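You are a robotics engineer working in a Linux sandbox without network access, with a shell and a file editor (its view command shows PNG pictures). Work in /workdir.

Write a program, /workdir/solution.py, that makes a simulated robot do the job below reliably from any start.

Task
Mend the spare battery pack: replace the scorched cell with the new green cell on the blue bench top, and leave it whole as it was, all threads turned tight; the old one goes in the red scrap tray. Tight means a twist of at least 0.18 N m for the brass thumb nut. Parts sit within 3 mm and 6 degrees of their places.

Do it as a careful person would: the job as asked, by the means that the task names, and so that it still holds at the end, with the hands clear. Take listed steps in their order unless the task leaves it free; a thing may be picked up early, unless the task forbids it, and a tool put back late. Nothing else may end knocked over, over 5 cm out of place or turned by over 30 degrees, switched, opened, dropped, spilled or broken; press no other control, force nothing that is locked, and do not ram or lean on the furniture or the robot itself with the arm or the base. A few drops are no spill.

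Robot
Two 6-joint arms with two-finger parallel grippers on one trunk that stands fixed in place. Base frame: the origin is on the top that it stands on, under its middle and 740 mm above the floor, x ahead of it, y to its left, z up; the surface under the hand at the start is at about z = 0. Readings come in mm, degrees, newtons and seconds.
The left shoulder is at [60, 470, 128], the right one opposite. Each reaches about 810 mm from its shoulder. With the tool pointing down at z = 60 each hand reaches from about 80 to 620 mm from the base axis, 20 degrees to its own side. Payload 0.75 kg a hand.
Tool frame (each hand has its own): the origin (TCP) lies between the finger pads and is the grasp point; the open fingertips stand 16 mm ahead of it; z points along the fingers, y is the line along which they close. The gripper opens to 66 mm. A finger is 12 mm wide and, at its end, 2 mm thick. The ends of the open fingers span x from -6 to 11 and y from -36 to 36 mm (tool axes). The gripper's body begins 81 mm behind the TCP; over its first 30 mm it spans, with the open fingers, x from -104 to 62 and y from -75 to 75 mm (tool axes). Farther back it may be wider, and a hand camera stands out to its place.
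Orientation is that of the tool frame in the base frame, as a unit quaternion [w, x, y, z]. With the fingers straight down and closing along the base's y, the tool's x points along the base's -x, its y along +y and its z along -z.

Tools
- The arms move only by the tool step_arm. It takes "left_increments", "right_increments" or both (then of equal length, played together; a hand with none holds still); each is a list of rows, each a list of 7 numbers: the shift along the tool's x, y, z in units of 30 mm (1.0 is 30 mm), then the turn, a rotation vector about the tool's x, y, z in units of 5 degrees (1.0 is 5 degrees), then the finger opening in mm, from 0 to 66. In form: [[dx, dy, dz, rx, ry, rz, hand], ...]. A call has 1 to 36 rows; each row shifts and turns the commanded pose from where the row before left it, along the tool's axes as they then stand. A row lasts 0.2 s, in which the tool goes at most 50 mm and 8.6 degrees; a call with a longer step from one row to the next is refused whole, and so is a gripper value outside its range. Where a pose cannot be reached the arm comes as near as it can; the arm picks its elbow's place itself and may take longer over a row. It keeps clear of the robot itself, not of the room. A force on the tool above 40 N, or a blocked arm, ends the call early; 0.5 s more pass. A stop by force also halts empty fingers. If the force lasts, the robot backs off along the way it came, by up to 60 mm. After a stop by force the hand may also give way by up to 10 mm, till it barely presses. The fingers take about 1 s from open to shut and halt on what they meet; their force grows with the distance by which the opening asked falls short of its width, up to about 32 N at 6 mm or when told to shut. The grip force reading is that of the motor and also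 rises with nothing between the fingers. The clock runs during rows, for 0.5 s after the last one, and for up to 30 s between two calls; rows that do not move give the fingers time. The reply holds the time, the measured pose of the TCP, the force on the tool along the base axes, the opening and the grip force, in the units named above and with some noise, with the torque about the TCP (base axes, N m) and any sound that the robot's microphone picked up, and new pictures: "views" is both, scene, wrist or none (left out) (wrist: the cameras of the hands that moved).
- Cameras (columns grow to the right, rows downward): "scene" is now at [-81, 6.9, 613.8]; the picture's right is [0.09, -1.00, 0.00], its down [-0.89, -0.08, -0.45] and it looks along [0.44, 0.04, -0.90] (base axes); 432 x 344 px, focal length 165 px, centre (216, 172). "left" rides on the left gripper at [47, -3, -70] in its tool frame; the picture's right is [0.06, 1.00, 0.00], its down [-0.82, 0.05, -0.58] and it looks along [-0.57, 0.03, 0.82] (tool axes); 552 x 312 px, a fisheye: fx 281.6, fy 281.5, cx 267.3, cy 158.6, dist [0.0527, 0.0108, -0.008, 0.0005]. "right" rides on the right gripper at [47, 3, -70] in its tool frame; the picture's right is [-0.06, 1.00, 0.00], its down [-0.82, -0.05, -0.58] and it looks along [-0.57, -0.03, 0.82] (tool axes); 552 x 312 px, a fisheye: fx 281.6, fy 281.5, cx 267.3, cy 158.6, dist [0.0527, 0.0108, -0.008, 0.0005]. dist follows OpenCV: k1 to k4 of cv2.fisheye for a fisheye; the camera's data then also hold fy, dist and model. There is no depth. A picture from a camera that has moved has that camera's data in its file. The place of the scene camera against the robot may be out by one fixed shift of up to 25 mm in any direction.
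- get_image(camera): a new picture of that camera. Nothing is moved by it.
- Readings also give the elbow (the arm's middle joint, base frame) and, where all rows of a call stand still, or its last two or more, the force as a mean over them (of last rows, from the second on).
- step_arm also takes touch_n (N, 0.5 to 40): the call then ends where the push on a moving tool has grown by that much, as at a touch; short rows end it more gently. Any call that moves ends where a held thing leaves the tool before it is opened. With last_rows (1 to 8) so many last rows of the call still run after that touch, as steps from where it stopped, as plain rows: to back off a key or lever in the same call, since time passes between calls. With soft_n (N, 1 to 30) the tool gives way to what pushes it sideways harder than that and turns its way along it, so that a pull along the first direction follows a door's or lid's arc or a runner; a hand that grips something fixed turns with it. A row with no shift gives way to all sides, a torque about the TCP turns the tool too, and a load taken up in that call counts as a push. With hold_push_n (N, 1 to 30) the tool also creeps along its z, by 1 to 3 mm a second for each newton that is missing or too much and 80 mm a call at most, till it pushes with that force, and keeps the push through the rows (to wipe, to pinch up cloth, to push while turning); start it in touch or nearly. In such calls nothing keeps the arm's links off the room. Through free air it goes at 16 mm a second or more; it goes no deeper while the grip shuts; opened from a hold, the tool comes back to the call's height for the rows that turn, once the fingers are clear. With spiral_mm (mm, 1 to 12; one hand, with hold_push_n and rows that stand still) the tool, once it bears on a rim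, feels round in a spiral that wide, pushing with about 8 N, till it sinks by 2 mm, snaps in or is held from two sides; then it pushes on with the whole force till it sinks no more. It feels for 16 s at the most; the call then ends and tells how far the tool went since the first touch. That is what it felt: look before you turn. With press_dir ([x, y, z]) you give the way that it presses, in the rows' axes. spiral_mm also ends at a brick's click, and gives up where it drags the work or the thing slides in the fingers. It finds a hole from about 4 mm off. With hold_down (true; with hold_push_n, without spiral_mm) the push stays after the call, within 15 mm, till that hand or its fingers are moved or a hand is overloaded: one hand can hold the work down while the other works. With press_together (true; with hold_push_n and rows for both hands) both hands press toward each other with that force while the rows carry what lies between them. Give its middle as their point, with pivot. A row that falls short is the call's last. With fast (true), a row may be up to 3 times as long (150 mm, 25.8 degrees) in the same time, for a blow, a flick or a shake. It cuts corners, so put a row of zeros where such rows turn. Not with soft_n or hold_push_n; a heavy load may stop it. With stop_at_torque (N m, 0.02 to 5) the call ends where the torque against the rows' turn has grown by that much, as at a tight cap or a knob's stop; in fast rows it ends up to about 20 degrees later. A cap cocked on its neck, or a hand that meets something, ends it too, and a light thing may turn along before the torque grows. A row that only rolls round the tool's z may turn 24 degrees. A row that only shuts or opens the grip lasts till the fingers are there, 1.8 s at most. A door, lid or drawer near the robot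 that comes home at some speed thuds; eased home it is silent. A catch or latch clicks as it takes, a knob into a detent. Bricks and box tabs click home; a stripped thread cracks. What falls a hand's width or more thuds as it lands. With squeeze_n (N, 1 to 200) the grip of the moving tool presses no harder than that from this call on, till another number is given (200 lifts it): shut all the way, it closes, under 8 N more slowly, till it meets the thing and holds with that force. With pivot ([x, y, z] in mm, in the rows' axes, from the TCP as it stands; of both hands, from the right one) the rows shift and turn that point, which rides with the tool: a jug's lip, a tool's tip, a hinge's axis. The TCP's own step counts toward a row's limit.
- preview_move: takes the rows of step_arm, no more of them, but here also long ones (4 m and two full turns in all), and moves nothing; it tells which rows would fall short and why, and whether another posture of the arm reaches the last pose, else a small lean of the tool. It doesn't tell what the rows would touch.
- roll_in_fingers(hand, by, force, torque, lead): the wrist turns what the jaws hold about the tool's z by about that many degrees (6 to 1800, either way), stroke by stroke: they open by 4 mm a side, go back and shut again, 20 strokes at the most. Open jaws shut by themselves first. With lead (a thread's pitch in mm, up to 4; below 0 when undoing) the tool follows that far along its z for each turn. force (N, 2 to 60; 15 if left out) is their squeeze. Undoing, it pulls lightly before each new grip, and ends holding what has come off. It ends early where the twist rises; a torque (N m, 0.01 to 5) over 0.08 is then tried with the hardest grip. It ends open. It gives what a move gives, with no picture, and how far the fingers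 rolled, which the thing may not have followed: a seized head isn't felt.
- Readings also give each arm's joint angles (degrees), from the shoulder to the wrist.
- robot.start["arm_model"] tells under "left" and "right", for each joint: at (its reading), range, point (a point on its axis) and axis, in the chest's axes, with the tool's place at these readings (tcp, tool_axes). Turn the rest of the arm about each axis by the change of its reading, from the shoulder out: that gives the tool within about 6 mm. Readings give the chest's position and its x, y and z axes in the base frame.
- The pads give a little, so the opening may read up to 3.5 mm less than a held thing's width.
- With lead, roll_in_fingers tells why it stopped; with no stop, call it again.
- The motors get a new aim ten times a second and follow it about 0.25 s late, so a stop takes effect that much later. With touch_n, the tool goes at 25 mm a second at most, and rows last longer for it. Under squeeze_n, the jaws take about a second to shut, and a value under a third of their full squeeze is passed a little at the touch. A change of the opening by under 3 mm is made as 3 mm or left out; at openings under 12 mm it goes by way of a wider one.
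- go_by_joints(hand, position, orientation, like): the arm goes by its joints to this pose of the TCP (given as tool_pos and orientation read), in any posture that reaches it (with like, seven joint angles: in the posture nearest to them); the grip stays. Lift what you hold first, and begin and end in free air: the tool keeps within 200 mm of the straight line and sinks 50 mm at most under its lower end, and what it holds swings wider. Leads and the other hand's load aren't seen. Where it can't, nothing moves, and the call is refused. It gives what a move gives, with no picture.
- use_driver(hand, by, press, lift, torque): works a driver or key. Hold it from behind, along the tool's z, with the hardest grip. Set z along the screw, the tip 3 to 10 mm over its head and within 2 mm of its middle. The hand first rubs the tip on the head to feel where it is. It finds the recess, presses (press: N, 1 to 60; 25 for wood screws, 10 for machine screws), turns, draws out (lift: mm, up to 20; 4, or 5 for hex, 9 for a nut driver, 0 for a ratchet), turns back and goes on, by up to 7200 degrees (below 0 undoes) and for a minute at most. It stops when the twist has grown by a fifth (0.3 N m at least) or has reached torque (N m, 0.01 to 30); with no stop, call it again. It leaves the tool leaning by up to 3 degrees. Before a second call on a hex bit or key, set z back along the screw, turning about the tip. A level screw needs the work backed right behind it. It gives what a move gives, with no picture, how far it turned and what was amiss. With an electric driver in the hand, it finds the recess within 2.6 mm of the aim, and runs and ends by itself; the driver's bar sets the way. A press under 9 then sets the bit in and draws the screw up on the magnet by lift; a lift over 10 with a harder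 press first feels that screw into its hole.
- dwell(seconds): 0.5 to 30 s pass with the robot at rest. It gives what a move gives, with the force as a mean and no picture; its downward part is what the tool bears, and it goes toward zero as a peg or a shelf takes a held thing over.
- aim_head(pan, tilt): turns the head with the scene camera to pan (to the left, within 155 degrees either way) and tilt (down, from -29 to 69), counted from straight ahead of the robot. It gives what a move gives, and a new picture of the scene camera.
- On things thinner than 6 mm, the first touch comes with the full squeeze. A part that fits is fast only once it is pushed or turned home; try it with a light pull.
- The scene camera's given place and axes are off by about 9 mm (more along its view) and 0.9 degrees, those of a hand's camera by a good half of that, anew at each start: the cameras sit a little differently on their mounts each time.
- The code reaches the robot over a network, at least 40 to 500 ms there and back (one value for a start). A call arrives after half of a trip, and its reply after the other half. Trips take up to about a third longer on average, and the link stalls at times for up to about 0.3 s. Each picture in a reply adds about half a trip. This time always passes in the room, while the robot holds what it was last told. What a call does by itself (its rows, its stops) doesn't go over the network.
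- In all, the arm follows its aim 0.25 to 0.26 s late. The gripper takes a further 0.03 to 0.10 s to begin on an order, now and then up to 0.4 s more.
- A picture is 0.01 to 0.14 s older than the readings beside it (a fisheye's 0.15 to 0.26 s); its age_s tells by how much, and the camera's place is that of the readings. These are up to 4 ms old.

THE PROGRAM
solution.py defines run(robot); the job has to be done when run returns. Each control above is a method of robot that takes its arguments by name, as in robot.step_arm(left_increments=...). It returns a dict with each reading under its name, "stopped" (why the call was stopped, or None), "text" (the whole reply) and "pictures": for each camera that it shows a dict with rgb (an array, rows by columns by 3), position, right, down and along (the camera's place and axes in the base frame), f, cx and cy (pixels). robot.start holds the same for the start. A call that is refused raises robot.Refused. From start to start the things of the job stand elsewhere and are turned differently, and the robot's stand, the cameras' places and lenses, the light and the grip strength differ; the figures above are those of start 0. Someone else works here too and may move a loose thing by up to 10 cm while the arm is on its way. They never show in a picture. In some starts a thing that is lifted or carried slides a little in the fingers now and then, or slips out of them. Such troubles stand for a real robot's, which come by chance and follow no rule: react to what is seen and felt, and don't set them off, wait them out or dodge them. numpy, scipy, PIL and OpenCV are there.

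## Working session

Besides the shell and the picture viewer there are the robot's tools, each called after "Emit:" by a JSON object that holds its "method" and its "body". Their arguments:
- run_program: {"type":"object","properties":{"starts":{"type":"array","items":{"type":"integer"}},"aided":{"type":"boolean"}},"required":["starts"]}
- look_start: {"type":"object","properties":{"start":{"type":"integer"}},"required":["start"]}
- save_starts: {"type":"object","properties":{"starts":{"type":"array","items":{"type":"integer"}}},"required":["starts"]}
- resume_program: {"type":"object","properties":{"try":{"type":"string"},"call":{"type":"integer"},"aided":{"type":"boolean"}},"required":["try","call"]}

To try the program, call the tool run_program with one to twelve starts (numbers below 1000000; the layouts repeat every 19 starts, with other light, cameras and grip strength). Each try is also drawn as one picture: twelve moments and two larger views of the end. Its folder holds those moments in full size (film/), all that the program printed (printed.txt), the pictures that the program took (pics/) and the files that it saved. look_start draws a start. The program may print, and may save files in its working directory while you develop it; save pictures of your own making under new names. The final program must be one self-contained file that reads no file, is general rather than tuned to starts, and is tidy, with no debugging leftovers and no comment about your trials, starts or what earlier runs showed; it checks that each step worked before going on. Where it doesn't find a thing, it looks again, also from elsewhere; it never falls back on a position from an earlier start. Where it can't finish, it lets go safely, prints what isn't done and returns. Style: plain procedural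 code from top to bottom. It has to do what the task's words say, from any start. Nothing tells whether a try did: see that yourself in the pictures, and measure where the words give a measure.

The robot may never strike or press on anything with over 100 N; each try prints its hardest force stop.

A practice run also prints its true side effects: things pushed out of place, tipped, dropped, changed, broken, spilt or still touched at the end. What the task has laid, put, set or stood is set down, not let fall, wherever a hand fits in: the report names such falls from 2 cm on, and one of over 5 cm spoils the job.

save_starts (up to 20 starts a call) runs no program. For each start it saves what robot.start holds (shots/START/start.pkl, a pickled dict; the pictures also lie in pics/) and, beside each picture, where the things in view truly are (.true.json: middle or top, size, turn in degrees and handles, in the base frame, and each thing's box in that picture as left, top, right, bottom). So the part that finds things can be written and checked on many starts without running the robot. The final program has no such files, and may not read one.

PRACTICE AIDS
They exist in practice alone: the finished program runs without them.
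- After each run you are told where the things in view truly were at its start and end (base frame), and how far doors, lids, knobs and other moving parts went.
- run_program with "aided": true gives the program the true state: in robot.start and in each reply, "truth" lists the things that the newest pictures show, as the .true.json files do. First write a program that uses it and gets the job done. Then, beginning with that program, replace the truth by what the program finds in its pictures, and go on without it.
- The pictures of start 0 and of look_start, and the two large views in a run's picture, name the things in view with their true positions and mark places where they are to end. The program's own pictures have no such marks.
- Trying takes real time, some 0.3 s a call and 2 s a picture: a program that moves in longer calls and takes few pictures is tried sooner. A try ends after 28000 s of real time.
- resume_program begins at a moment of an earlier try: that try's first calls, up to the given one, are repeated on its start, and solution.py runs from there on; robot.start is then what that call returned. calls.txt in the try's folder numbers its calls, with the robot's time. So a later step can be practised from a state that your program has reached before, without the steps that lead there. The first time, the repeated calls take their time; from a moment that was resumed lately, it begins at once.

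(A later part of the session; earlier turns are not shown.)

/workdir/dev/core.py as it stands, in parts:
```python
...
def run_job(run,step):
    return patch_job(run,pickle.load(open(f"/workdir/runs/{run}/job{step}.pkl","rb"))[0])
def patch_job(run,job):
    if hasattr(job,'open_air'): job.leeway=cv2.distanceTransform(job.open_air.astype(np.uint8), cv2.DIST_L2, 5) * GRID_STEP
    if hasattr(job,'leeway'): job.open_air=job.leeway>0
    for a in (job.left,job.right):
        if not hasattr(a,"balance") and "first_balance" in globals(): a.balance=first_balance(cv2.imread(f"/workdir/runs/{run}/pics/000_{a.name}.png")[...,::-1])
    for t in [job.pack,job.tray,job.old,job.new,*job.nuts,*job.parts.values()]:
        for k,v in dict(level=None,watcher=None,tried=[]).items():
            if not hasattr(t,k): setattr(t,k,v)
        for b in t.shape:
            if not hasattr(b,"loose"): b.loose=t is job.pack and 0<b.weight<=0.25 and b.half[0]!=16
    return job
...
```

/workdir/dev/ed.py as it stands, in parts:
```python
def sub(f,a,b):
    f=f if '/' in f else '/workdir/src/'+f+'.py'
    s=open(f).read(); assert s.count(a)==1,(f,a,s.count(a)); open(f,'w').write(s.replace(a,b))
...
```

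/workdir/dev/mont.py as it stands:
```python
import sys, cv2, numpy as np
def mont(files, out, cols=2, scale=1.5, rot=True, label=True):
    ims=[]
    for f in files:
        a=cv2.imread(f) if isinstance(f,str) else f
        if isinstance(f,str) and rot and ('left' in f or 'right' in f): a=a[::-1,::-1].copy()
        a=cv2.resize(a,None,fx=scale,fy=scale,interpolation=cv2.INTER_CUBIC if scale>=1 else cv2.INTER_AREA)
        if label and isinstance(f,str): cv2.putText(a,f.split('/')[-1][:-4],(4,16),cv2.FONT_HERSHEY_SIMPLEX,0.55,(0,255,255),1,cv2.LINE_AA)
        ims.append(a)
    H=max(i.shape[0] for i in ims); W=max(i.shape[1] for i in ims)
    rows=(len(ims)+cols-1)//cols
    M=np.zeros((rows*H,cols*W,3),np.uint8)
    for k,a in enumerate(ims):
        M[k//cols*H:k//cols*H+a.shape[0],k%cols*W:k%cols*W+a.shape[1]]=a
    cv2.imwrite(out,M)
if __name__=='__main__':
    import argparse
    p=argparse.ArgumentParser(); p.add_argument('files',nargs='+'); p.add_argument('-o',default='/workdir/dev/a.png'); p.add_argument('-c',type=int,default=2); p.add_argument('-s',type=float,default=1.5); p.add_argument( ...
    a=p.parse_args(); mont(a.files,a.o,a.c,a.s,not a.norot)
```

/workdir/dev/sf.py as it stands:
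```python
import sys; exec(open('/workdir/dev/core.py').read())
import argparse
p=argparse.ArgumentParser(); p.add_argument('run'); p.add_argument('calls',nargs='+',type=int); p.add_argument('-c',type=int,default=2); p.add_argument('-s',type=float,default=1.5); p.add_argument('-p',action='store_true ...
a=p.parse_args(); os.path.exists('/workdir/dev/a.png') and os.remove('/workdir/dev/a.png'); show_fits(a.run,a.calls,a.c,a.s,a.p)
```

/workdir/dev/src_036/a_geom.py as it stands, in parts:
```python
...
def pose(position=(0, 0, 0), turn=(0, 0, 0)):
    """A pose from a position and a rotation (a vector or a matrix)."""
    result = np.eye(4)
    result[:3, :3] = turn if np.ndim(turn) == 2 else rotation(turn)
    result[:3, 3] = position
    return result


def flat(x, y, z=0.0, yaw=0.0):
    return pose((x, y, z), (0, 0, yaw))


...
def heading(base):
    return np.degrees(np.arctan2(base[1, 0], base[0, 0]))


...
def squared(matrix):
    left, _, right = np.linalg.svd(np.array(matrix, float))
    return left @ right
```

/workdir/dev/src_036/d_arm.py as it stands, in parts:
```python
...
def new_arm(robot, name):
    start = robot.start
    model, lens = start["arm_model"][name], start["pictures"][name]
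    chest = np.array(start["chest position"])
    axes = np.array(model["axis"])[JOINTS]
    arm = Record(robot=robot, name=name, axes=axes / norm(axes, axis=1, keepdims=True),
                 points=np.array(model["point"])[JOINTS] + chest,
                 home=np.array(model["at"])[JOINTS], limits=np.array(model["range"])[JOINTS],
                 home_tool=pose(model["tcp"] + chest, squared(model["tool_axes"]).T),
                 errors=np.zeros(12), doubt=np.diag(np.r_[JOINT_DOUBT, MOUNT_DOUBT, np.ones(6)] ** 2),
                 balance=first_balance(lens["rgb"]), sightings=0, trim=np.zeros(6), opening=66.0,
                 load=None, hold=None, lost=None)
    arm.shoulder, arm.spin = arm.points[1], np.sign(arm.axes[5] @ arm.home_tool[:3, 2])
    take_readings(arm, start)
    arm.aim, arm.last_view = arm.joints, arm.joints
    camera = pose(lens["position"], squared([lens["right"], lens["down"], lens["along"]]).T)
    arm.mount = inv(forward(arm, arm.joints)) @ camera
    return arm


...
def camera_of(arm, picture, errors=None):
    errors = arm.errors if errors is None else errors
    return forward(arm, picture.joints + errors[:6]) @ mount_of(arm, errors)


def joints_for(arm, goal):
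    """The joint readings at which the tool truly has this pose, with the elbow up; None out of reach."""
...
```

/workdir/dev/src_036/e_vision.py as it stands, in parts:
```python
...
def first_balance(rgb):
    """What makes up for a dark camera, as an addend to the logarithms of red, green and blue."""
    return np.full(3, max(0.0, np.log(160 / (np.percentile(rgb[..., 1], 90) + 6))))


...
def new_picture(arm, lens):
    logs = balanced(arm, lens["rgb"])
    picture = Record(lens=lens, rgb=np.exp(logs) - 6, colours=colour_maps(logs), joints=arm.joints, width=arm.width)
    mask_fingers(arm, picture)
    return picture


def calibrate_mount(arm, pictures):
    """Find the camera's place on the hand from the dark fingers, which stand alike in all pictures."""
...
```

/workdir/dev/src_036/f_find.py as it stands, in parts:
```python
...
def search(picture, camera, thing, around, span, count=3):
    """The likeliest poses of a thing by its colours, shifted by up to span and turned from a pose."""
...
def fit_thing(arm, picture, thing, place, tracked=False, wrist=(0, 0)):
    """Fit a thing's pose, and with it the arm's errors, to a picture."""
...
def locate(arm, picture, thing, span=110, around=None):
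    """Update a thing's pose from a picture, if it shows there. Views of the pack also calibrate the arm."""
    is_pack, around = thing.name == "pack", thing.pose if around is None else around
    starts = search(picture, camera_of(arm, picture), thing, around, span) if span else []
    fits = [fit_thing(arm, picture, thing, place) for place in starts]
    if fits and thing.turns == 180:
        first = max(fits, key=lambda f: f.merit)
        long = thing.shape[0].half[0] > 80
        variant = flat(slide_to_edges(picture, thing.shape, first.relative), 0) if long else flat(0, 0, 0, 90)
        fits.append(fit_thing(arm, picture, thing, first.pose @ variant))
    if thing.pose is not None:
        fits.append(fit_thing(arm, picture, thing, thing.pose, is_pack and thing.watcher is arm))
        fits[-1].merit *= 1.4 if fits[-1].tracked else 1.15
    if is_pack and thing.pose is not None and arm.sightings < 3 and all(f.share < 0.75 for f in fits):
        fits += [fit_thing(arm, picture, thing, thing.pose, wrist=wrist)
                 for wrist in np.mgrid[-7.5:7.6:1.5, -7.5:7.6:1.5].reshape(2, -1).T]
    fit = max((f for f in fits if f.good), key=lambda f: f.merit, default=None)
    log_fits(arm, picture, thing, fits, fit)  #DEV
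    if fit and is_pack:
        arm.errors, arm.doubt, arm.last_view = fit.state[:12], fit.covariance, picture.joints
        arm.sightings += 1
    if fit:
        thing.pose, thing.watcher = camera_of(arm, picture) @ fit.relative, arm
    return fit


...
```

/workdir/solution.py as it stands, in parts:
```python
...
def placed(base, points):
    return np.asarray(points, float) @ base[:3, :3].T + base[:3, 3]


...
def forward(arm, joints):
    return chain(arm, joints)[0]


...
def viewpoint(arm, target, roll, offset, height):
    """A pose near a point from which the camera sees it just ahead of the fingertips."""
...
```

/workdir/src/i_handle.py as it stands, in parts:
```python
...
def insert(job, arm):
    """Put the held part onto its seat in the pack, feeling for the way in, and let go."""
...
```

View /workdir/dev/a.png

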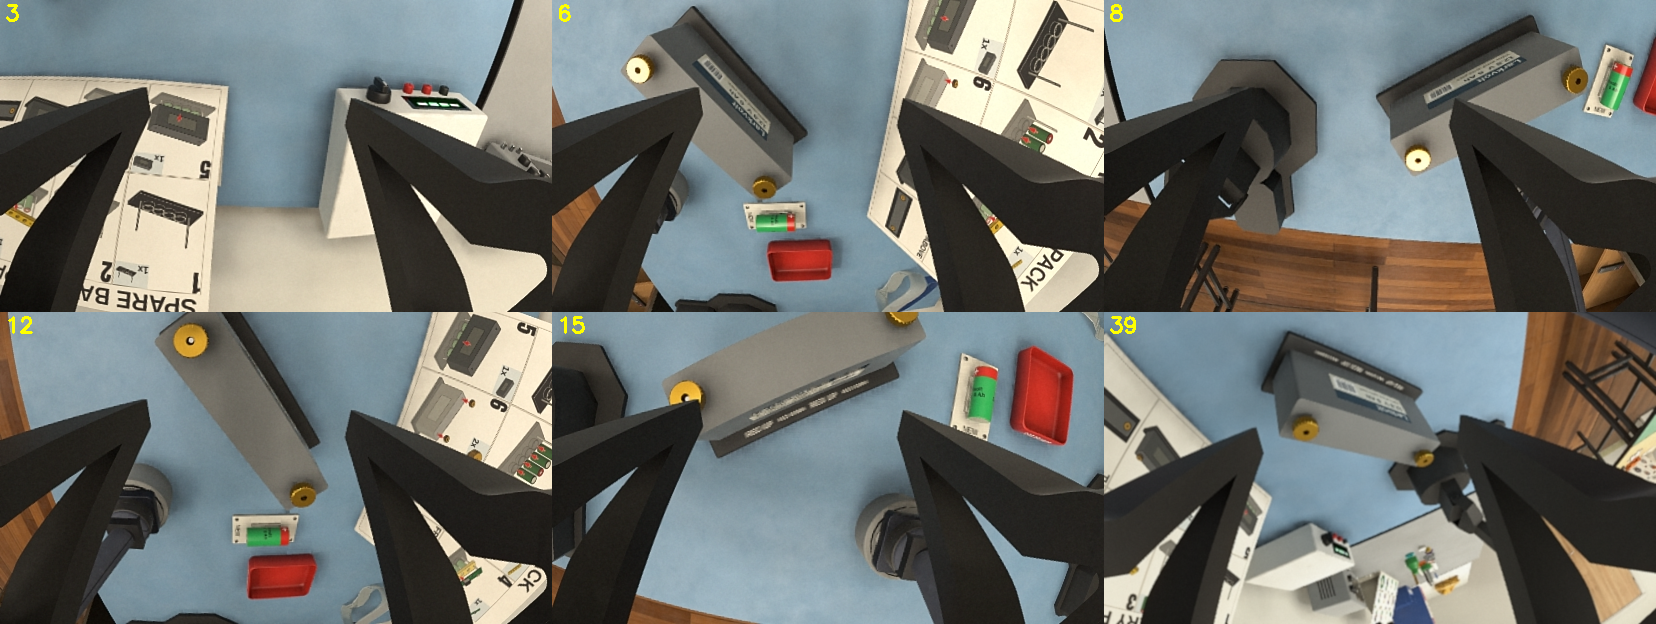

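```bash
cd /workdir && for d in runs/02[678]_* runs/03[456]_*; do [ -f $d/log.txt ] && { echo -n "${d#runs/} "; awk '/== 1 /{exit} / pack \[/{match($0,/ [0-9]\.[0-9][0-9]\/-?[0-9]\.[0-9][0-9]\/[0-9]+t?/); s=substr($0,RSTART+3,2); printf "%s%s ",$2,s} /NO pack/{printf "%sNO ",$2}' $d/log.txt; echo; }; done | awk 'NF>3'
```

```text
026_start21 lNO l89 l84 l76 l91 l87 l85 l87 r94 r87 r91 r93 r87 r94 
026_start22 lNO l91 l86 l94 l89 l92 l93 l89 r72 r80 r86 r75 r85 r79 
026_start23 l96 l90 l91 l91 l94 l93 l89 r94 r94 r89 r89 r95 r92 
026_start24 lNO l75 l90 l69 l88 l82 l89 l85 r85 r82 r90 r87 r86 r88 
026_start26 l88 l91 l91 l88 l93 l90 l94 r91 r83 r88 r88 r86 r89 
026_start27 lNO lNO l84 l91 l88 l93 l86 l87 l87 r91 r92 r94 r93 r94 r92 
026_start28 lNO l76 l77 l84 l89 l85 l85 l75 r89 r90 r85 r86 r91 r91 
026_start31 lNO l82 l87 l77 l88 l79 l93 l83 r86 r86 r87 rNO r72 r83 
026_start33 l94 l90 l84 l94 l92 l87 l90 r81 r78 r78 r80 r78 r75 
026_start34 lNO l85 l92 l87 l89 l91 l84 l94 r79 r85 r85 r88 r86 r83 
026_start35 lNO l91 l81 l85 l89 l88 l84 l79 r90 r84 r84 r91 r92 r90 
026_start37 lNO l79 l53 l64 l87 l72 l57 l67 r92 r87 r89 r91 r92 r91 
027_start114 lNO l92 l89 l89 l92 l92 l94 l90 r93 r90 r84 r86 r90 r86 
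027_start115 l87 l92 l87 l92 l94 l93 l87 r92 r90 r91 r91 r91 r91 
027_start120 l89 l91 l86 l83 l92 l90 l89 r86 r87 r87 r86 r88 r86 
027_start123 lNO l85 l87 l89 l86 l86 l92 l89 r88 r87 r85 r86 r93 r88 
027_start124 lNO l90 l85 l91 l92 l88 l92 l89 r86 r83 r86 r85 r84 r85 
027_start125 l89 l91 l89 l90 l93 l77 l81 r92 r89 r90 r92 r92 r90 
027_start126 lNO l88 l88 l86 l91 l78 l85 l93 r85 r88 r86 rNO r70 r87 
027_start127 l88 l73 l89 l92 l88 l93 l84 r92 r91 r93 r93 r96 r91 
027_start130 lNO l92 l86 l78 l85 l89 l89 l87 r95 r91 r81 r91 r87 r92 
027_start131 lNO l89 l94 l83 l91 l90 l82 l88 r91 r90 r92 r95 r88 r93 
027_start21 lNO l90 l85 l74 l89 l87 l84 l83 r96 r90 r91 r93 r92 r92 
027_start27 lNO lNO l85 l92 l88 l94 l85 l87 l88 r91 r94 r93 r93 r95 r92 
028_start116 lNO l93 l88 l77 l90 l91 l84 l95 r87 r84 r85 r84 r82 r86 
028_start117 lNO l88 l89 l91 l87 l87 l92 l84 r79 r79 r87 r81 r87 r76 
028_start118 l94 l92 l88 l91 l90 l92 l90 r96 r94 r93 r95 r92 r91 
028_start119 lNO l87 l91 l84 l87 l91 l91 l87 r88 r86 r91 r91 r89 r89 
028_start121 l90 l91 l94 l88 l90 l88 l93 r94 r91 r90 r88 r90 r89 
028_start122 lNO l88 l94 l89 l97 l90 l91 l90 r90 r91 r94 r93 r92 r90 
028_start128 l86 l89 l92 l90 l91 l87 l83 r89 r89 r90 r92 r91 r90 
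028_start129 lNO l88 l90 l83 l88 l89 l87 l93 r81 r86 r85 r91 r91 r87 
028_start130 lNO l90 l84 l76 l87 l90 l87 l86 r94 r90 r79 r90 r88 r91 
028_start132 lNO l71 l91 l79 l88 l84 l91 l83 r87 r87 r88 r90 r90 r89 
028_start142 lNO l92 l88 l86 l92 l89 l89 l87 r85 r88 r87 r85 r90 r90 
028_start145 lNO l81 l73 l82 l86 l76 l87 l94 r86 r84 r87 rNO r70 r84 
034_start1000 lNO l86 l86 l86 l91 l78 l86 l94 
034_start1002 l95 l94 l93 l90 l94 l89 l93 
034_start1004 lNO l89 l75 l83 l85 l90 l91 l86 
034_start1006 lNO l76 l89 l83 l85 l84 l91 l86 
034_start1007 lNO l87 l92 l84 l90 l90 l94 l84 
034_start1009 lNO l85 l81 l73 l81 l81 l78 l84 
034_start1010 lNO l92 l88 l91 l87 l86 l91 l89 
034_start1011 l96 l89 l85 l91 l94 l92 l91 
034_start117 lNO l88 l85 l89 l86 l90 l89 l84 
034_start123 lNO l85 l87 l90 l86 l86 l90 l84 
035_start1000 lNO l87 l89 l87 l92 l80 l87 l92 
035_start1002 l95 l94 l89 l93 l94 l88 l92 
035_start1004 lNO l88 l75 l83 l89 l90 l91 l87 
035_start1006 lNO l78 l88 l87 l90 l85 l92 l89 
035_start1007 lNO l89 l93 l71 l85 l93 l95 l82 
035_start1009 lNO l85 l85 l71 l84 l86 l79 l86 
035_start1010 lNO l93 l86 l92 l88 l90 l92 l85 
035_start117 lNO l87 l89 l88 l88 l87 l89 l83 
036_start1000 lNO l87 l89 l86 l91 l78 l86 l92 
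036_start1002 l95 l93 l93 l89 l96 l90 l93 
036_start1004 lNO l89 l75 l85 l89 l90 l88 l83 
036_start1006 lNO l78 l88 l90 l88 l83 l86 l90 
036_start1007 lNO l89 l93 l80 l89 l89 l94 l84 
036_start1009 lNO l84 l77 l74 l84 l83 l71 l83 
036_start1010 lNO l91 l86 l86 l88 l86 l90 l84 
036_start117 lNO l89 l87 l91 l86 l87 l90 l87 
```

```bash
cd /workdir && for d in runs/033_* runs/037_*; do echo -n "${d#runs/} "; awk 'NR>1 && NR<46 && $2-p>20 {printf "%s(%d) ",$1,$2-p} {p=$2}' $d/calls.txt; echo; done
```

```text
033_start1000 29(33) 
033_start1001 
033_start1002 
033_start1003 
033_start1004 
033_start1005 
033_start1006 10(33) 
033_start1007 12(33) 
033_start1008 
033_start1009 10(33) 
033_start1010 
033_start1011 
037_start1012 
037_start1013 
037_start1014 
037_start1015 10(33) 12(33) 29(33) 
037_start1016 
037_start1017 
037_start1018 
037_start1019 29(33) 
037_start1020 10(33) 
037_start1021 
037_start1022 
037_start1023 12(33) 
```

```bash
cd /workdir && cat > dev/replay3.py <<'EOF'
exec(open('/workdir/dev/core.py').read())
run='037_start1015'
def log_fits(arm,picture,thing,fits,fit): print('     ',len(fits),' '.join('%.2f/%.2f/%d%s'%(f.share,f.colour,f.support,'t'*f.tracked) for f in sorted(fits,key=lambda f:-f.merit)[:3]), *(fit and (fit.pose[:3,3],round(heading(fit.pose),1),fit.state[:6]) or ()))
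rng=np.random.default_rng(1)
for trial in range(2):
    job=run_job('038_start1015',0); arm=job.left; pack=job.pack
    def load(n):
        f=f'/workdir/runs/{run}/pics/{n:03d}_{arm.name}'
        lens=json.load(open(f+'.json')); lens['rgb']=cv2.imread(f+'.png')[...,::-1]
        cam=pose(lens['position'],squared([lens['right'],lens['down'],lens['along']]).T)
        e=arm.errors; arm.errors=np.zeros(12); arm.joints=joints_for(arm,cam@inv(arm.mount))+rng.normal(0,0.03,6); arm.errors=e
        arm.width=66+rng.normal(0,0.1)
        return new_picture(arm,lens)
    pics=[load(n) for n in (3,6,8)]
    if trial==0: continue
    calibrate_mount(arm,pics); print(trial,arm.errors[6:])
    # second passes
    p=pics[1]
    for place in search(p,camera_of(arm,p),pack,flat(190,130),320):
        f=fit_thing(arm,p,pack,place); out=[]
        for k in range(5):
            out.append('%.2f/%d'%(f.share,f.support))
            f=fit_thing(arm,p,pack,f.pose,wrist=f.state[3:5])
        print(place[:2,3],round(heading(place)),out,f.state[:6])
    any(locate(arm,p,pack,320,flat(190,130)) for p in pics)
    for n in (12,15,18,21,24,27): locate(arm,load(n),pack)
    agreed=pack.pose; arm=job.right
    pics=[load(n) for n in (31,34,36)]; calibrate_mount(arm,pics)
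    for n in (39,42,44,47,49,52): locate(arm,load(n),pack)
    pack.pose,pack.watcher=agreed,None; arm=job.left
    for n in (57,60,63,66,100,102): locate(arm,load(n),pack)
EOF
python3 dev/replay3.py
```

```text
1 [ 7.09  3.01  6.78 -0.33  0.14 -0.16]
[146. 150.] -60 ['0.57/165', '0.89/433', '0.90/439', '0.90/439', '0.90/439'] [ 0.02 -0.05 -0.04 -3.6   0.45 -0.37]
[122. 126.] -40 ['0.36/59', '0.37/62', '0.37/61', '0.38/62', '0.37/62'] [ 0.05  0.21  0.25 -0.43 -0.23 -0.46]
[110. 114.] -28 ['0.39/66', '0.41/71', '0.43/80', '0.38/62', '0.38/61'] [-0.06 -0.01  0.01  0.2   0.97  0.3 ]
      0 
      4 0.57/0.58/165 0.39/0.69/66 0.36/0.59/59 [152.99 158.16   0.  ] -58.3 [ 0.91  0.15  0.05 -2.38 -0.86 -1.23]
      5 0.89/0.96/369 0.87/0.96/354 0.45/0.66/91t [148.09 158.08   0.01] -55.6 [ 1.18  0.16 -0.04 -2.82 -0.17 -0.75]
      5 0.91/0.93/338t 0.92/0.93/346 0.92/0.93/345 [149.43 158.51   0.03] -55.0 [ 1.46  0.16 -0.14 -3.2  -0.13  0.32]
      5 0.92/0.95/341t 0.92/0.95/343 0.92/0.95/343 [150.25 159.68   0.05] -55.0 [ 1.52  0.21 -0.16 -3.5   0.11  0.28]
      5 0.80/0.83/352t 0.85/0.84/387 0.83/0.84/380 [150.53 160.74   0.06] -54.8 [ 1.81  0.11  0.14 -3.53  0.21  0.6 ]
      5 0.92/0.94/385t 0.93/0.93/390 0.93/0.93/390 [150.68 161.45   0.06] -54.6 [ 1.91  0.26 -0.06 -3.61  0.24  0.8 ]
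      5 0.92/0.97/294t 0.92/0.97/295 0.92/0.97/294 [150.63 161.56   0.07] -54.7 [ 1.88  0.27 -0.05 -3.62  0.26  0.82]
      5 0.90/0.90/479 0.29/0.33/45 0.30/-0.09/56 [166.73 155.54   0.01] -53.7 [-0.6  -0.63  0.2   1.45 -1.29 -1.46]
      5 0.87/0.92/376t 0.87/0.92/380 0.87/0.92/378 [164.64 157.17  -0.01] -52.6 [-1.27 -0.45  0.15  2.17 -1.26 -3.22]
      5 0.94/0.87/418t 0.94/0.87/418 0.94/0.87/417 [165.15 157.61  -0.01] -52.6 [-1.33 -0.38  0.09  2.19 -1.27 -3.26]
      5 0.89/0.81/478t 0.89/0.82/482 0.89/0.82/480 [166.82 160.91  -0.04] -53.0 [-0.94 -0.19 -0.11  2.15 -1.74 -2.9 ]
      5 0.89/0.87/453t 0.89/0.87/453 0.89/0.87/453 [166.55 160.83  -0.03] -53.0 [-1.03 -0.29 -0.02  2.25 -1.82 -3.07]
      5 0.90/0.83/495t 0.90/0.83/497 0.90/0.83/495 [166.75 161.39  -0.04] -53.0 [-1.05 -0.18 -0.05  2.23 -1.89 -3.05]
      5 0.83/1.00/84 0.83/1.00/86 0.83/1.00/84 [149.67 160.88   0.01] -54.5 [ 1.86  0.31 -0.06 -3.69  0.3   0.88]
      5 0.84/0.97/115t 0.84/0.97/117 0.84/0.97/117 [149.98 161.06  -0.04] -54.5 [ 1.88  0.29 -0.08 -3.67  0.37  0.95]
      5 0.81/0.88/104t 0.83/0.88/109 0.82/0.88/108 [150.   161.46   0.01] -54.5 [ 1.87  0.35 -0.17 -3.65  0.42  0.93]
      5 0.84/0.90/104t 0.84/0.90/105 0.80/0.90/92 [150.04 161.41   0.  ] -54.5 [ 1.87  0.35 -0.17 -3.66  0.42  0.93]
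      5 0.72/0.82/118t 0.73/0.80/122 0.73/0.81/120 [150.17 161.73  -0.  ] -54.5 [ 1.87  0.33 -0.15 -3.64  0.46  0.98]
      5 0.74/0.74/185t 0.75/0.73/189 0.75/0.73/188 [150.4  161.87   0.  ] -54.4 [ 1.88  0.3  -0.16 -3.64  0.42  1.09]
```

```bash
cd /workdir && cat > dev/replay4.py <<'EOF'
exec(open('/workdir/dev/core.py').read())
run='037_start1015'
LOG=[]
def log_fits(arm,picture,thing,fits,fit): LOG.append(('     ',len(fits),' '.join('%.2f/%.2f/%d%s'%(f.share,f.colour,f.support,'t'*f.tracked) for f in sorted(fits,key=lambda f:-f.merit)[:3]), *(fit and (fit.pose[:3,3],round(heading(fit.pose),1),fit.state[:6]) or ())))
rng=np.random.default_rng(int(sys.argv[1])); seen=set()
for trial in range(25):
    job=run_job('038_start1015',0); arm=job.left; pack=job.pack; LOG.clear()
    def load(n):
        f=f'/workdir/runs/{run}/pics/{n:03d}_{arm.name}'
        lens=json.load(open(f+'.json')); lens['rgb']=cv2.imread(f+'.png')[...,::-1]
        cam=pose(lens['position'],squared([lens['right'],lens['down'],lens['along']]).T)
        e=arm.errors; arm.errors=np.zeros(12); arm.joints=joints_for(arm,cam@inv(arm.mount))+rng.normal(0,0.04,6); arm.errors=e
        arm.width=66+rng.normal(0,0.15)
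        return new_picture(arm,lens)
    pics=[load(n) for n in (3,6,8)]
    calibrate_mount(arm,pics)
    for p in pics:
        fit=locate(arm,p,pack,320,flat(190,130))
        if fit: break
    key=(round(fit.share,1),tuple((pack.pose[:2,3]/4).round()))
    if key in seen: continue
    seen.add(key)
    view=viewpoint(arm, placed(pack.pose, (0, 0, 90)), -20, (-70, 0), 285); print(trial,'next camera',(forward(arm,joints_for(arm,view))@arm.mount)[:3,3])
    if fit.share<0.75:
        for n in (12,15,18): locate(arm,load(n),pack)
    for l in LOG: print(*l)
EOF
(OMP_NUM_THREADS=1 python3 dev/replay4.py 5 > dev/o0.txt 2>&1 &) ; OMP_NUM_THREADS=1 python3 dev/replay4.py 6 > dev/o1.txt 2>&1; sleep 20; cat dev/o0.txt dev/o1.txt; diff <(python3 - <<'EOF'
print(open('/workdir/runs/037_start1015/solution.py').read())
EOF
) dev/final_037.py
```

```text
0 next camera [125.43 264.54 355.53]
      0 
      4 0.89/0.59/430 0.49/0.55/175 0.40/0.69/67 [152.49 164.65  -0.01] -54.6 [ 1.15  0.05 -0.12 -3.4   0.43  0.35]
Traceback (most recent call last):
  File "/workdir/dev/replay4.py", line 20, in <module>
    key=(round(fit.share,1),tuple((pack.pose[:2,3]/4).round()))
               ^^^^^^^^^
AttributeError: 'NoneType' object has no attribute 'share'
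0 next camera [119.72 266.39 357.22]
      0 
      4 0.48/0.53/171 0.47/0.53/169 0.37/0.59/61
      4 0.86/0.59/395 0.39/0.73/45 0.33/0.42/46 [148.56 163.14  -0.01] -57.2 [ 1.14  0.41 -0.15 -3.47 -0.21 -2.19]
2 next camera [123.09 268.93 357.1 ]
      0 
      4 0.57/0.58/165 0.39/0.69/67 0.38/0.59/65 [153.14 158.13   0.  ] -58.4 [ 0.92  0.15  0.06 -2.38 -0.91 -1.22]
      5 0.89/0.96/380 0.89/0.96/375 0.46/0.67/95t [148.51 158.43   0.02] -55.6 [ 1.19  0.17 -0.03 -2.84 -0.18 -0.73]
      5 0.90/0.93/337t 0.92/0.93/345 0.92/0.93/343 [149.74 158.82   0.02] -55.0 [ 1.47  0.11 -0.07 -3.2  -0.14  0.28]
      5 0.92/0.95/342t 0.92/0.95/343 0.91/0.95/341 [150.63 159.62   0.03] -55.0 [ 1.55  0.16 -0.12 -3.52  0.05  0.25]
9 next camera [123.13 268.94 357.  ]
      0 
      4 0.56/0.57/163 0.39/0.69/66 0.37/0.59/63 [153.18 157.99   0.  ] -58.4 [ 0.92  0.14  0.06 -2.34 -0.92 -1.28]
      5 0.85/0.96/340 0.84/0.96/333 0.44/0.63/88t [147.66 157.46   0.01] -55.7 [ 1.15  0.15 -0.04 -2.76 -0.23 -0.85]
      5 0.92/0.93/339t 0.92/0.93/348 0.92/0.93/346 [149.27 157.47   0.05] -54.9 [ 1.51  0.29 -0.26 -3.16 -0.23  0.4 ]
      5 0.90/0.95/332t 0.90/0.95/330 0.89/0.95/329 [150.62 159.28   0.07] -54.9 [ 1.59  0.27 -0.26 -3.63  0.07  0.45]
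12 next camera [117.82 267.32 356.94]
      0 
      4 0.53/0.54/196 0.57/0.58/167 0.39/0.69/66 [148.22 148.98   0.01] -58.6 [ 0.7   0.01  0.1  -1.73 -1.88 -2.89]
      126 0.52/0.82/132 0.52/0.81/131 0.52/0.81/131 [142.52 149.04   0.01] -57.3 [ 0.51  0.06  0.05 -1.96 -1.42 -2.68]
      126 0.62/0.93/188 0.61/0.93/185 0.61/0.93/185 [147.48 156.64  -0.03] -58.3 [ 0.43  0.06  0.02 -2.21 -1.44 -3.79]
      5 0.76/0.76/200 0.75/0.76/198 0.41/0.72/104 [133.09 168.14  -0.05] -57.9 [ 0.54  0.08 -0.04 -2.35 -1.36 -3.37]
15 next camera [120.83 268.06 355.28]
      0 
      4 0.60/0.56/230 0.57/0.58/171 0.42/0.67/78 [148.96 153.37   0.  ] -56.6 [ 1.09 -0.1  -0.03 -2.24 -0.9  -0.98]
      5 0.86/0.97/357t 0.80/0.96/322 0.78/0.96/305 [147.44 162.6   -0.  ] -55.4 [ 1.33 -0.29  0.24 -2.99  0.33 -0.29]
      5 0.93/0.93/352t 0.94/0.93/355 0.93/0.93/351 [149.64 161.54  -0.01] -54.7 [ 1.69 -0.01 -0.03 -3.34  0.22  0.77]
      5 0.93/0.95/349t 0.93/0.95/353 0.93/0.95/353 [149.87 161.13  -0.02] -54.8 [ 1.74  0.16 -0.17 -3.42  0.25  0.58]
1921d1920
< 
```

```bash
cd /workdir && python3 - <<'EOF'
import sys; sys.path.insert(0,'/workdir/dev')
from ed import *
sub('f_find','''    """Update a thing's pose from a picture, if it shows there. Views of the pack also calibrate the arm."""
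    is_pack, around = thing.name == "pack", thing.pose if around is None else around
''','''    """Update a thing's pose from a picture, if it shows there.

    Views of the pack also calibrate the arm. The first ones weigh most, so they count only if they fit as well as
    the arm demands; it demands a little less after each that does not.
    """
    is_pack, around = thing.name == "pack", thing.pose if around is None else around
    early = is_pack and arm.sightings < 3
''')
sub('f_find','''    if is_pack and thing.pose is not None and arm.sightings < 3 and all(f.share < 0.75 for f in fits):
''','''    if early and thing.pose is not None and all(f.share < 0.75 for f in fits):
''')
sub('f_find','''    if fit and is_pack:
        arm.errors''','''    if fit and early and fit.share < arm.demand:
        thing.pose, thing.watcher, arm.demand = fit.pose, None, arm.demand - 0.025
        return fit
    if fit and is_pack:
        arm.errors''')
sub('d_arm','''balance=first_balance(lens["rgb"]), sightings=0, trim=np.zeros(6), opening=66.0,''','''balance=first_balance(lens["rgb"]), sightings=0, demand=0.72, trim=np.zeros(6), opening=66.0,''')
EOF
sed -n '/^def locate(/,/^def locate_load/p' src/f_find.py
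sed -i 's/        if not hasattr(a,"balance")/        if not hasattr(a,"demand"): a.demand=0.72\n        if not hasattr(a,"balance")/' dev/core.py
sed -i 's/^    key=(round(fit.share,1)/    if not fit: continue\n    key=(round(fit.share,1)/; s/for n in (12,15,18)/for n in (12,15,18,21,24,27)/' dev/replay4.py
(OMP_NUM_THREADS=1 python3 dev/replay4.py 5 > dev/o0.txt 2>&1 &) ; OMP_NUM_THREADS=1 python3 dev/replay4.py 6 > dev/o1.txt 2>&1; sleep 30; cat dev/o0.txt dev/o1.txt
```

```text
def locate(arm, picture, thing, span=110, around=None):
    """Update a thing's pose from a picture, if it shows there.

    Views of the pack also calibrate the arm. The first ones weigh most, so they count only if they fit as well as
    the arm demands; it demands a little less after each that does not.
    """
    is_pack, around = thing.name == "pack", thing.pose if around is None else around
    early = is_pack and arm.sightings < 3
    starts = search(picture, camera_of(arm, picture), thing, around, span) if span else []
    fits = [fit_thing(arm, picture, thing, place) for place in starts]
    if fits and thing.turns == 180:
        first = max(fits, key=lambda f: f.merit)
        long = thing.shape[0].half[0] > 80
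        variant = flat(slide_to_edges(picture, thing.shape, first.relative), 0) if long else flat(0, 0, 0, 90)
        fits.append(fit_thing(arm, picture, thing, first.pose @ variant))
    if thing.pose is not None:
        fits.append(fit_thing(arm, picture, thing, thing.pose, is_pack and thing.watcher is arm))
        fits[-1].merit *= 1.4 if fits[-1].tracked else 1.15
    if early and thing.pose is not None and all(f.share < 0.75 for f in fits):
        fits += [fit_thing(arm, picture, thing, thing.pose, wrist=wrist)
                 for wrist in np.mgrid[-7.5:7.6:1.5, -7.5:7.6:1.5].reshape(2, -1).T]
    fit = max((f for f in fits if f.good), key=lambda f: f.merit, default=None)
    log_fits(arm, picture, thing, fits, fit)  #DEV
    if fit and early and fit.share < arm.demand:
        thing.pose, thing.watcher, arm.demand = fit.pose, None, arm.demand - 0.025
        return fit
    if fit and is_pack:
        arm.errors, arm.doubt, arm.last_view = fit.state[:12], fit.covariance, picture.joints
        arm.sightings += 1
    if fit:
        thing.pose, thing.watcher = camera_of(arm, picture) @ fit.relative, arm
    return fit


def locate_load(arm, picture):
0 next camera [125.43 264.54 355.53]
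      0 
      4 0.89/0.59/430 0.49/0.55/175 0.40/0.69/67 [152.49 164.65  -0.01] -54.6 [ 1.15  0.05 -0.12 -3.4   0.43  0.35]
3 next camera [120.07 266.23 357.33]
      0 
      4 0.48/0.53/172 0.47/0.53/168 0.39/0.69/65
      4 0.86/0.59/397 0.39/0.72/47 0.30/0.44/40 [148.56 163.36  -0.01] -57.2 [ 1.15  0.43 -0.13 -3.37 -0.09 -2.15]
4 next camera [126.09 266.65 356.23]
      0 
      4 0.57/0.58/167 0.37/0.59/61 0.34/0.53/48 [152.88 158.1    0.  ] -58.3 [ 0.9   0.22  0.12 -2.35 -0.85 -1.17]
      5 0.90/0.98/392 0.25/0.49/27 0.26/-0.01/39 [149.86 161.47   0.  ] -56.6 [ 1.23  0.1   0.08 -3.49  0.02 -1.54]
      5 0.94/0.93/352t 0.94/0.93/360 0.94/0.93/358 [151.81 161.97  -0.02] -53.9 [ 1.43  0.22 -0.06 -3.39  0.43  1.17]
      5 0.93/0.95/354t 0.93/0.95/355 0.93/0.95/355 [152.91 161.46  -0.02] -54.2 [ 1.35  0.26 -0.15 -3.59  0.34  0.89]
      5 0.84/0.85/389t 0.87/0.85/404 0.86/0.85/402 [153.08 162.32  -0.01] -54.0 [ 1.59  0.17 -0.01 -3.64  0.29  1.16]
      5 0.90/0.94/329t 0.93/0.93/392 0.93/0.93/391 [153.22 163.06   0.01] -53.9 [ 1.54  0.25 -0.17 -3.71  0.33  1.18]
      5 0.91/0.98/287t 0.92/0.97/292 0.90/0.97/284 [153.23 163.2    0.02] -53.9 [ 1.43  0.2  -0.06 -3.72  0.35  1.22]
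6 next camera [118.98 266.21 357.29]
      0 
      4 0.47/0.54/167 0.46/0.53/165 0.37/0.59/61
      4 0.82/0.59/368 0.39/0.72/46 0.34/0.54/52 [147.87 162.33  -0.01] -57.2 [ 1.07  0.42 -0.11 -3.43 -0.17 -2.1 ]
17 next camera [122.36 263.54 355.54]
      0 
      4 0.52/0.54/194 0.57/0.58/165 0.40/0.69/66 [148.48 149.01   0.01] -58.6 [ 0.73  0.04  0.14 -1.73 -1.96 -2.96]
      5 0.90/0.98/392 0.38/0.33/130 0.25/0.49/27 [150.56 161.13   0.  ] -56.7 [ 1.19  0.13  0.06 -3.46 -0.03 -1.73]
      5 0.94/0.93/355t 0.94/0.93/362 0.95/0.93/359 [151.91 163.    -0.  ] -54.0 [ 1.41  0.03  0.07 -3.35  0.43  1.13]
      5 0.94/0.95/355t 0.93/0.95/355 0.93/0.95/355 [153.02 162.57  -0.  ] -54.2 [ 1.36  0.1  -0.   -3.57  0.35  0.77]
      5 0.86/0.85/400t 0.87/0.85/404 0.87/0.85/404 [153.24 163.04   0.  ] -54.1 [ 1.49  0.04  0.03 -3.74  0.35  1.08]
      5 0.91/0.93/334t 0.92/0.93/342 0.92/0.93/341 [154.01 163.48   0.02] -53.9 [ 1.41  0.19 -0.1  -3.73  0.3   1.08]
      5 0.91/0.97/288t 0.90/0.97/286 0.89/0.97/280 [154.05 163.73   0.01] -53.8 [ 1.28  0.16  0.06 -3.75  0.32  1.08]
22 next camera [116.05 263.72 356.2 ]
      0 
      4 0.47/0.53/170 0.47/0.53/167 0.39/0.69/64
      4 0.56/0.43/182 0.46/0.51/160 0.40/0.71/46 [137.59 153.76   0.02] -55.5 [ 0.33  0.5   0.57 -1.09 -0.18 -0.87]
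      5 0.90/0.98/389 0.90/0.98/392 0.24/0.53/25 [150.62 159.13  -0.  ] -57.1 [ 1.17  0.16  0.01 -3.48 -0.29 -2.2 ]
      5 0.94/0.93/353t 0.94/0.93/355 0.94/0.93/354 [152.07 161.62   0.  ] -54.3 [ 1.39  0.    0.04 -3.44  0.27  0.83]
      5 0.93/0.95/358t 0.93/0.95/359 0.93/0.95/358 [152.79 161.92   0.  ] -54.5 [ 1.35  0.05  0.01 -3.57  0.32  0.52]
      5 0.83/0.84/376t 0.87/0.85/404 0.87/0.85/403 [153.12 162.55   0.01] -54.3 [ 1.46  0.07  0.05 -3.7   0.31  0.89]
      5 0.92/0.93/386t 0.93/0.93/390 0.93/0.93/389 [153.38 163.06   0.02] -54.1 [ 1.47  0.27 -0.13 -3.75  0.36  0.95]
      5 0.90/0.98/285t 0.90/0.98/285 0.90/0.97/285 [153.35 162.81   0.03] -54.1 [ 1.44  0.27 -0.07 -3.66  0.37  0.99]
0 next camera [119.72 266.39 357.22]
      0 
      4 0.48/0.53/171 0.47/0.53/169 0.37/0.59/61
      4 0.86/0.59/395 0.39/0.73/45 0.33/0.42/46 [148.56 163.14  -0.01] -57.2 [ 1.14  0.41 -0.15 -3.47 -0.21 -2.19]
2 next camera [126.25 266.71 356.23]
      0 
      4 0.57/0.58/165 0.39/0.69/67 0.38/0.59/65 [153.14 158.13   0.  ] -58.4 [ 0.92  0.15  0.06 -2.38 -0.91 -1.22]
      5 0.90/0.98/392 0.30/0.09/38 0.25/0.49/28 [149.97 161.82   0.  ] -56.6 [ 1.23  0.1   0.05 -3.36  0.   -1.61]
      5 0.94/0.93/354t 0.94/0.93/357 0.94/0.93/355 [152.05 163.43  -0.02] -53.8 [ 1.36  0.    0.1  -3.34  0.45  1.19]
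      5 0.93/0.95/352t 0.93/0.95/353 0.93/0.95/353 [153.36 161.95  -0.02] -54.3 [ 1.3   0.17 -0.09 -3.57  0.27  0.72]
      5 0.83/0.85/379t 0.87/0.85/402 0.87/0.85/401 [153.6  162.59  -0.01] -54.1 [ 1.51  0.12  0.03 -3.76  0.29  1.04]
      5 0.90/0.93/331t 0.92/0.93/340 0.91/0.93/338 [154.13 163.04  -0.  ] -53.9 [ 1.43  0.22 -0.09 -3.75  0.31  1.1 ]
      5 0.88/0.98/280t 0.91/0.97/290 0.90/0.97/285 [154.15 163.24  -0.  ] -53.9 [ 1.36  0.17 -0.02 -3.78  0.3   1.09]
8 next camera [126.24 266.74 356.21]
      0 
      4 0.56/0.57/163 0.39/0.69/66 0.37/0.59/63 [153.18 157.99   0.  ] -58.4 [ 0.92  0.14  0.06 -2.34 -0.92 -1.28]
      5 0.90/0.98/393 0.25/0.49/27 0.28/0.11/32 [151.01 161.75   0.  ] -56.5 [ 1.16  0.1   0.05 -3.47  0.03 -1.58]
      5 0.94/0.93/358t 0.95/0.93/363 0.94/0.93/359 [152.3  162.92  -0.01] -53.9 [ 1.35  0.09  0.03 -3.34  0.41  1.05]
      5 0.93/0.95/346t 0.93/0.95/350 0.93/0.95/349 [153.88 162.04  -0.01] -54.2 [ 1.33  0.17 -0.12 -3.71  0.28  0.88]
      5 0.86/0.84/396t 0.87/0.85/404 0.87/0.85/403 [154.02 162.78  -0.  ] -54.0 [ 1.51  0.14 -0.04 -3.76  0.31  1.18]
      5 0.91/0.93/335t 0.92/0.93/341 0.92/0.93/339 [154.2  163.27   0.01] -53.9 [ 1.44  0.26 -0.16 -3.78  0.33  1.17]
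      5 0.91/0.98/289t 0.89/0.97/283 0.89/0.97/282 [154.24 163.36   0.01] -53.8 [ 1.34  0.21 -0.01 -3.77  0.35  1.17]
10 next camera [122.19 263.53 355.54]
      0 
      4 0.53/0.54/196 0.57/0.58/167 0.39/0.69/66 [148.22 148.98   0.01] -58.6 [ 0.7   0.01  0.1  -1.73 -1.88 -2.89]
      5 0.90/0.98/392 0.38/0.34/127 0.26/-0.01/37 [150.47 162.04   0.  ] -56.6 [ 1.18  0.05  0.04 -3.54  0.03 -1.65]
      5 0.94/0.93/356t 0.94/0.93/359 0.94/0.93/357 [152.28 162.75  -0.01] -53.7 [ 1.3   0.22 -0.13 -3.36  0.61  1.29]
      5 0.94/0.95/358t 0.94/0.95/360 0.93/0.95/359 [154.06 161.7   -0.  ] -54.3 [ 1.14  0.3  -0.21 -3.61  0.35  0.65]
      5 0.84/0.84/385t 0.87/0.85/405 0.87/0.85/405 [154.19 162.6    0.  ] -54.0 [ 1.36  0.24 -0.1  -3.64  0.41  0.99]
      5 0.91/0.93/333t 0.92/0.93/342 0.92/0.93/341 [154.87 163.16   0.02] -53.9 [ 1.29  0.36 -0.26 -3.65  0.41  1.04]
      5 0.90/0.98/286t 0.91/0.98/291 0.90/0.97/286 [154.94 163.31   0.02] -53.8 [ 1.18  0.26 -0.15 -3.66  0.41  1.07]
12 next camera [122.7  266.4  355.72]
      0 
      4 0.60/0.56/230 0.57/0.58/171 0.42/0.67/78 [148.96 153.37   0.  ] -56.6 [ 1.09 -0.1  -0.03 -2.24 -0.9  -0.98]
      5 0.90/0.98/391 0.34/0.20/54 0.25/-0.01/36 [150.56 161.84   0.  ] -55.9 [ 1.25  0.14  0.06 -3.45  0.05 -0.85]
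      5 0.93/0.93/353t 0.94/0.93/358 0.94/0.93/354 [152.39 163.59  -0.01] -53.6 [ 1.42  0.03  0.05 -3.45  0.46  1.51]
      5 0.94/0.95/357t 0.94/0.95/360 0.94/0.95/360 [153.34 161.87  -0.01] -54.1 [ 1.32  0.22 -0.15 -3.55  0.26  0.83]
      5 0.86/0.85/397t 0.87/0.85/404 0.87/0.85/404 [153.39 162.7   -0.01] -54.0 [ 1.51  0.1  -0.02 -3.59  0.26  1.19]
      5 0.92/0.93/387t 0.93/0.93/391 0.93/0.93/390 [152.59 163.02  -0.  ] -54.0 [ 1.57  0.23 -0.12 -3.67  0.35  1.18]
      5 0.91/0.98/287t 0.92/0.97/293 0.91/0.97/292 [152.67 163.05   0.01] -54.0 [ 1.49  0.16 -0.04 -3.66  0.37  1.22]
```

```bash
cd /workdir && for d in runs/02[78]_* runs/038*; do [ -f $d/log.txt ] && { echo -n "${d#runs/} "; awk '/== 8 /{on=1} /== 9 /{on=0} on&&/ l new cell /&&n++<2{match($0,/ [0-9]\.[0-9][0-9]\/-?[0-9]\.[0-9][0-9]\/[0-9]+t?/); printf "o%s ",substr($0,RSTART+3,2)} on&&/ l hold new/{match($0,/ [0-9]\.[0-9][0-9]\/-?[0-9]\.[0-9][0-9]\/[0-9]+t?/); printf "%s ",substr($0,RSTART+3,2)} on&&/blocked/{printf "B "}' $d/log.txt; echo -n " | blocked:"; awk '/^== /{s=$2} /blocked/{printf " %s",s}' $d/log.txt; echo; }; done; python3 dev/sf.py 038_start1015 305 307 313 320 352 356 -c 2 -s 1.5
```

```text
027_start114 o81 o83 92 86 94 90 83 78 70  | blocked:
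027_start115 o80 o84 86 91 91 90 86 80 73  | blocked:
027_start120 o82 o85 90 90 90 92 87 82 79  | blocked:
027_start123 o77 o72 88 88 91 90 86 82 81  | blocked:
027_start124 o77 o76 86 90 86 89 82 75 68  | blocked:
027_start125 o76 o66 86 88 90 88 87 84 77  | blocked:
027_start126 o77 o86 81 90 86 91 87 80 74  | blocked:
027_start127 o79 o83 90 92 92 93 87 80 73  | blocked:
027_start130 o71 o78 88 89 85 90 82 81 75  | blocked:
027_start131 o83 o83 91 86 90 91 79 71 57  | blocked:
027_start21 o69 o79 84 89 89 90 83 82 80  | blocked:
027_start27 o75 o73 79 85 88 88 81 77 74  | blocked:
028_start116 o74 o83 89 92 91 90 83 84 81  | blocked:
028_start117 o83 o85 90 90 91 89 93 91 84 79 76  | blocked:
028_start118 o79 o84 88 90 87 90 84 78 77  | blocked:
028_start119 o77 o81 86 88 83 92 87 84 83  | blocked:
028_start121 o76 o82 89 92 88 86 84 79 75  | blocked:
028_start122 o80 o84 87 90 92 94 83 80 75  | blocked:
028_start128 o73 o75 82 89 86 86 82 79 73  | blocked:
028_start129 o80 o82 90 92 88 92 80 70 61  | blocked:
028_start130 o73 o73 83 90 88 91 87 83 75  | blocked:
028_start132 o78 o77 86 91 87 88 83 79 76  | blocked:
028_start142  | blocked:
028_start145 o61 o72 86 89 76 90 80 80 76  | blocked:
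038_start1015 o77 o68 56 53 58 58 58 63 B 64 61 60 62 67 75 B 89 92 90 92 87 81 76  | blocked: 8 8
```

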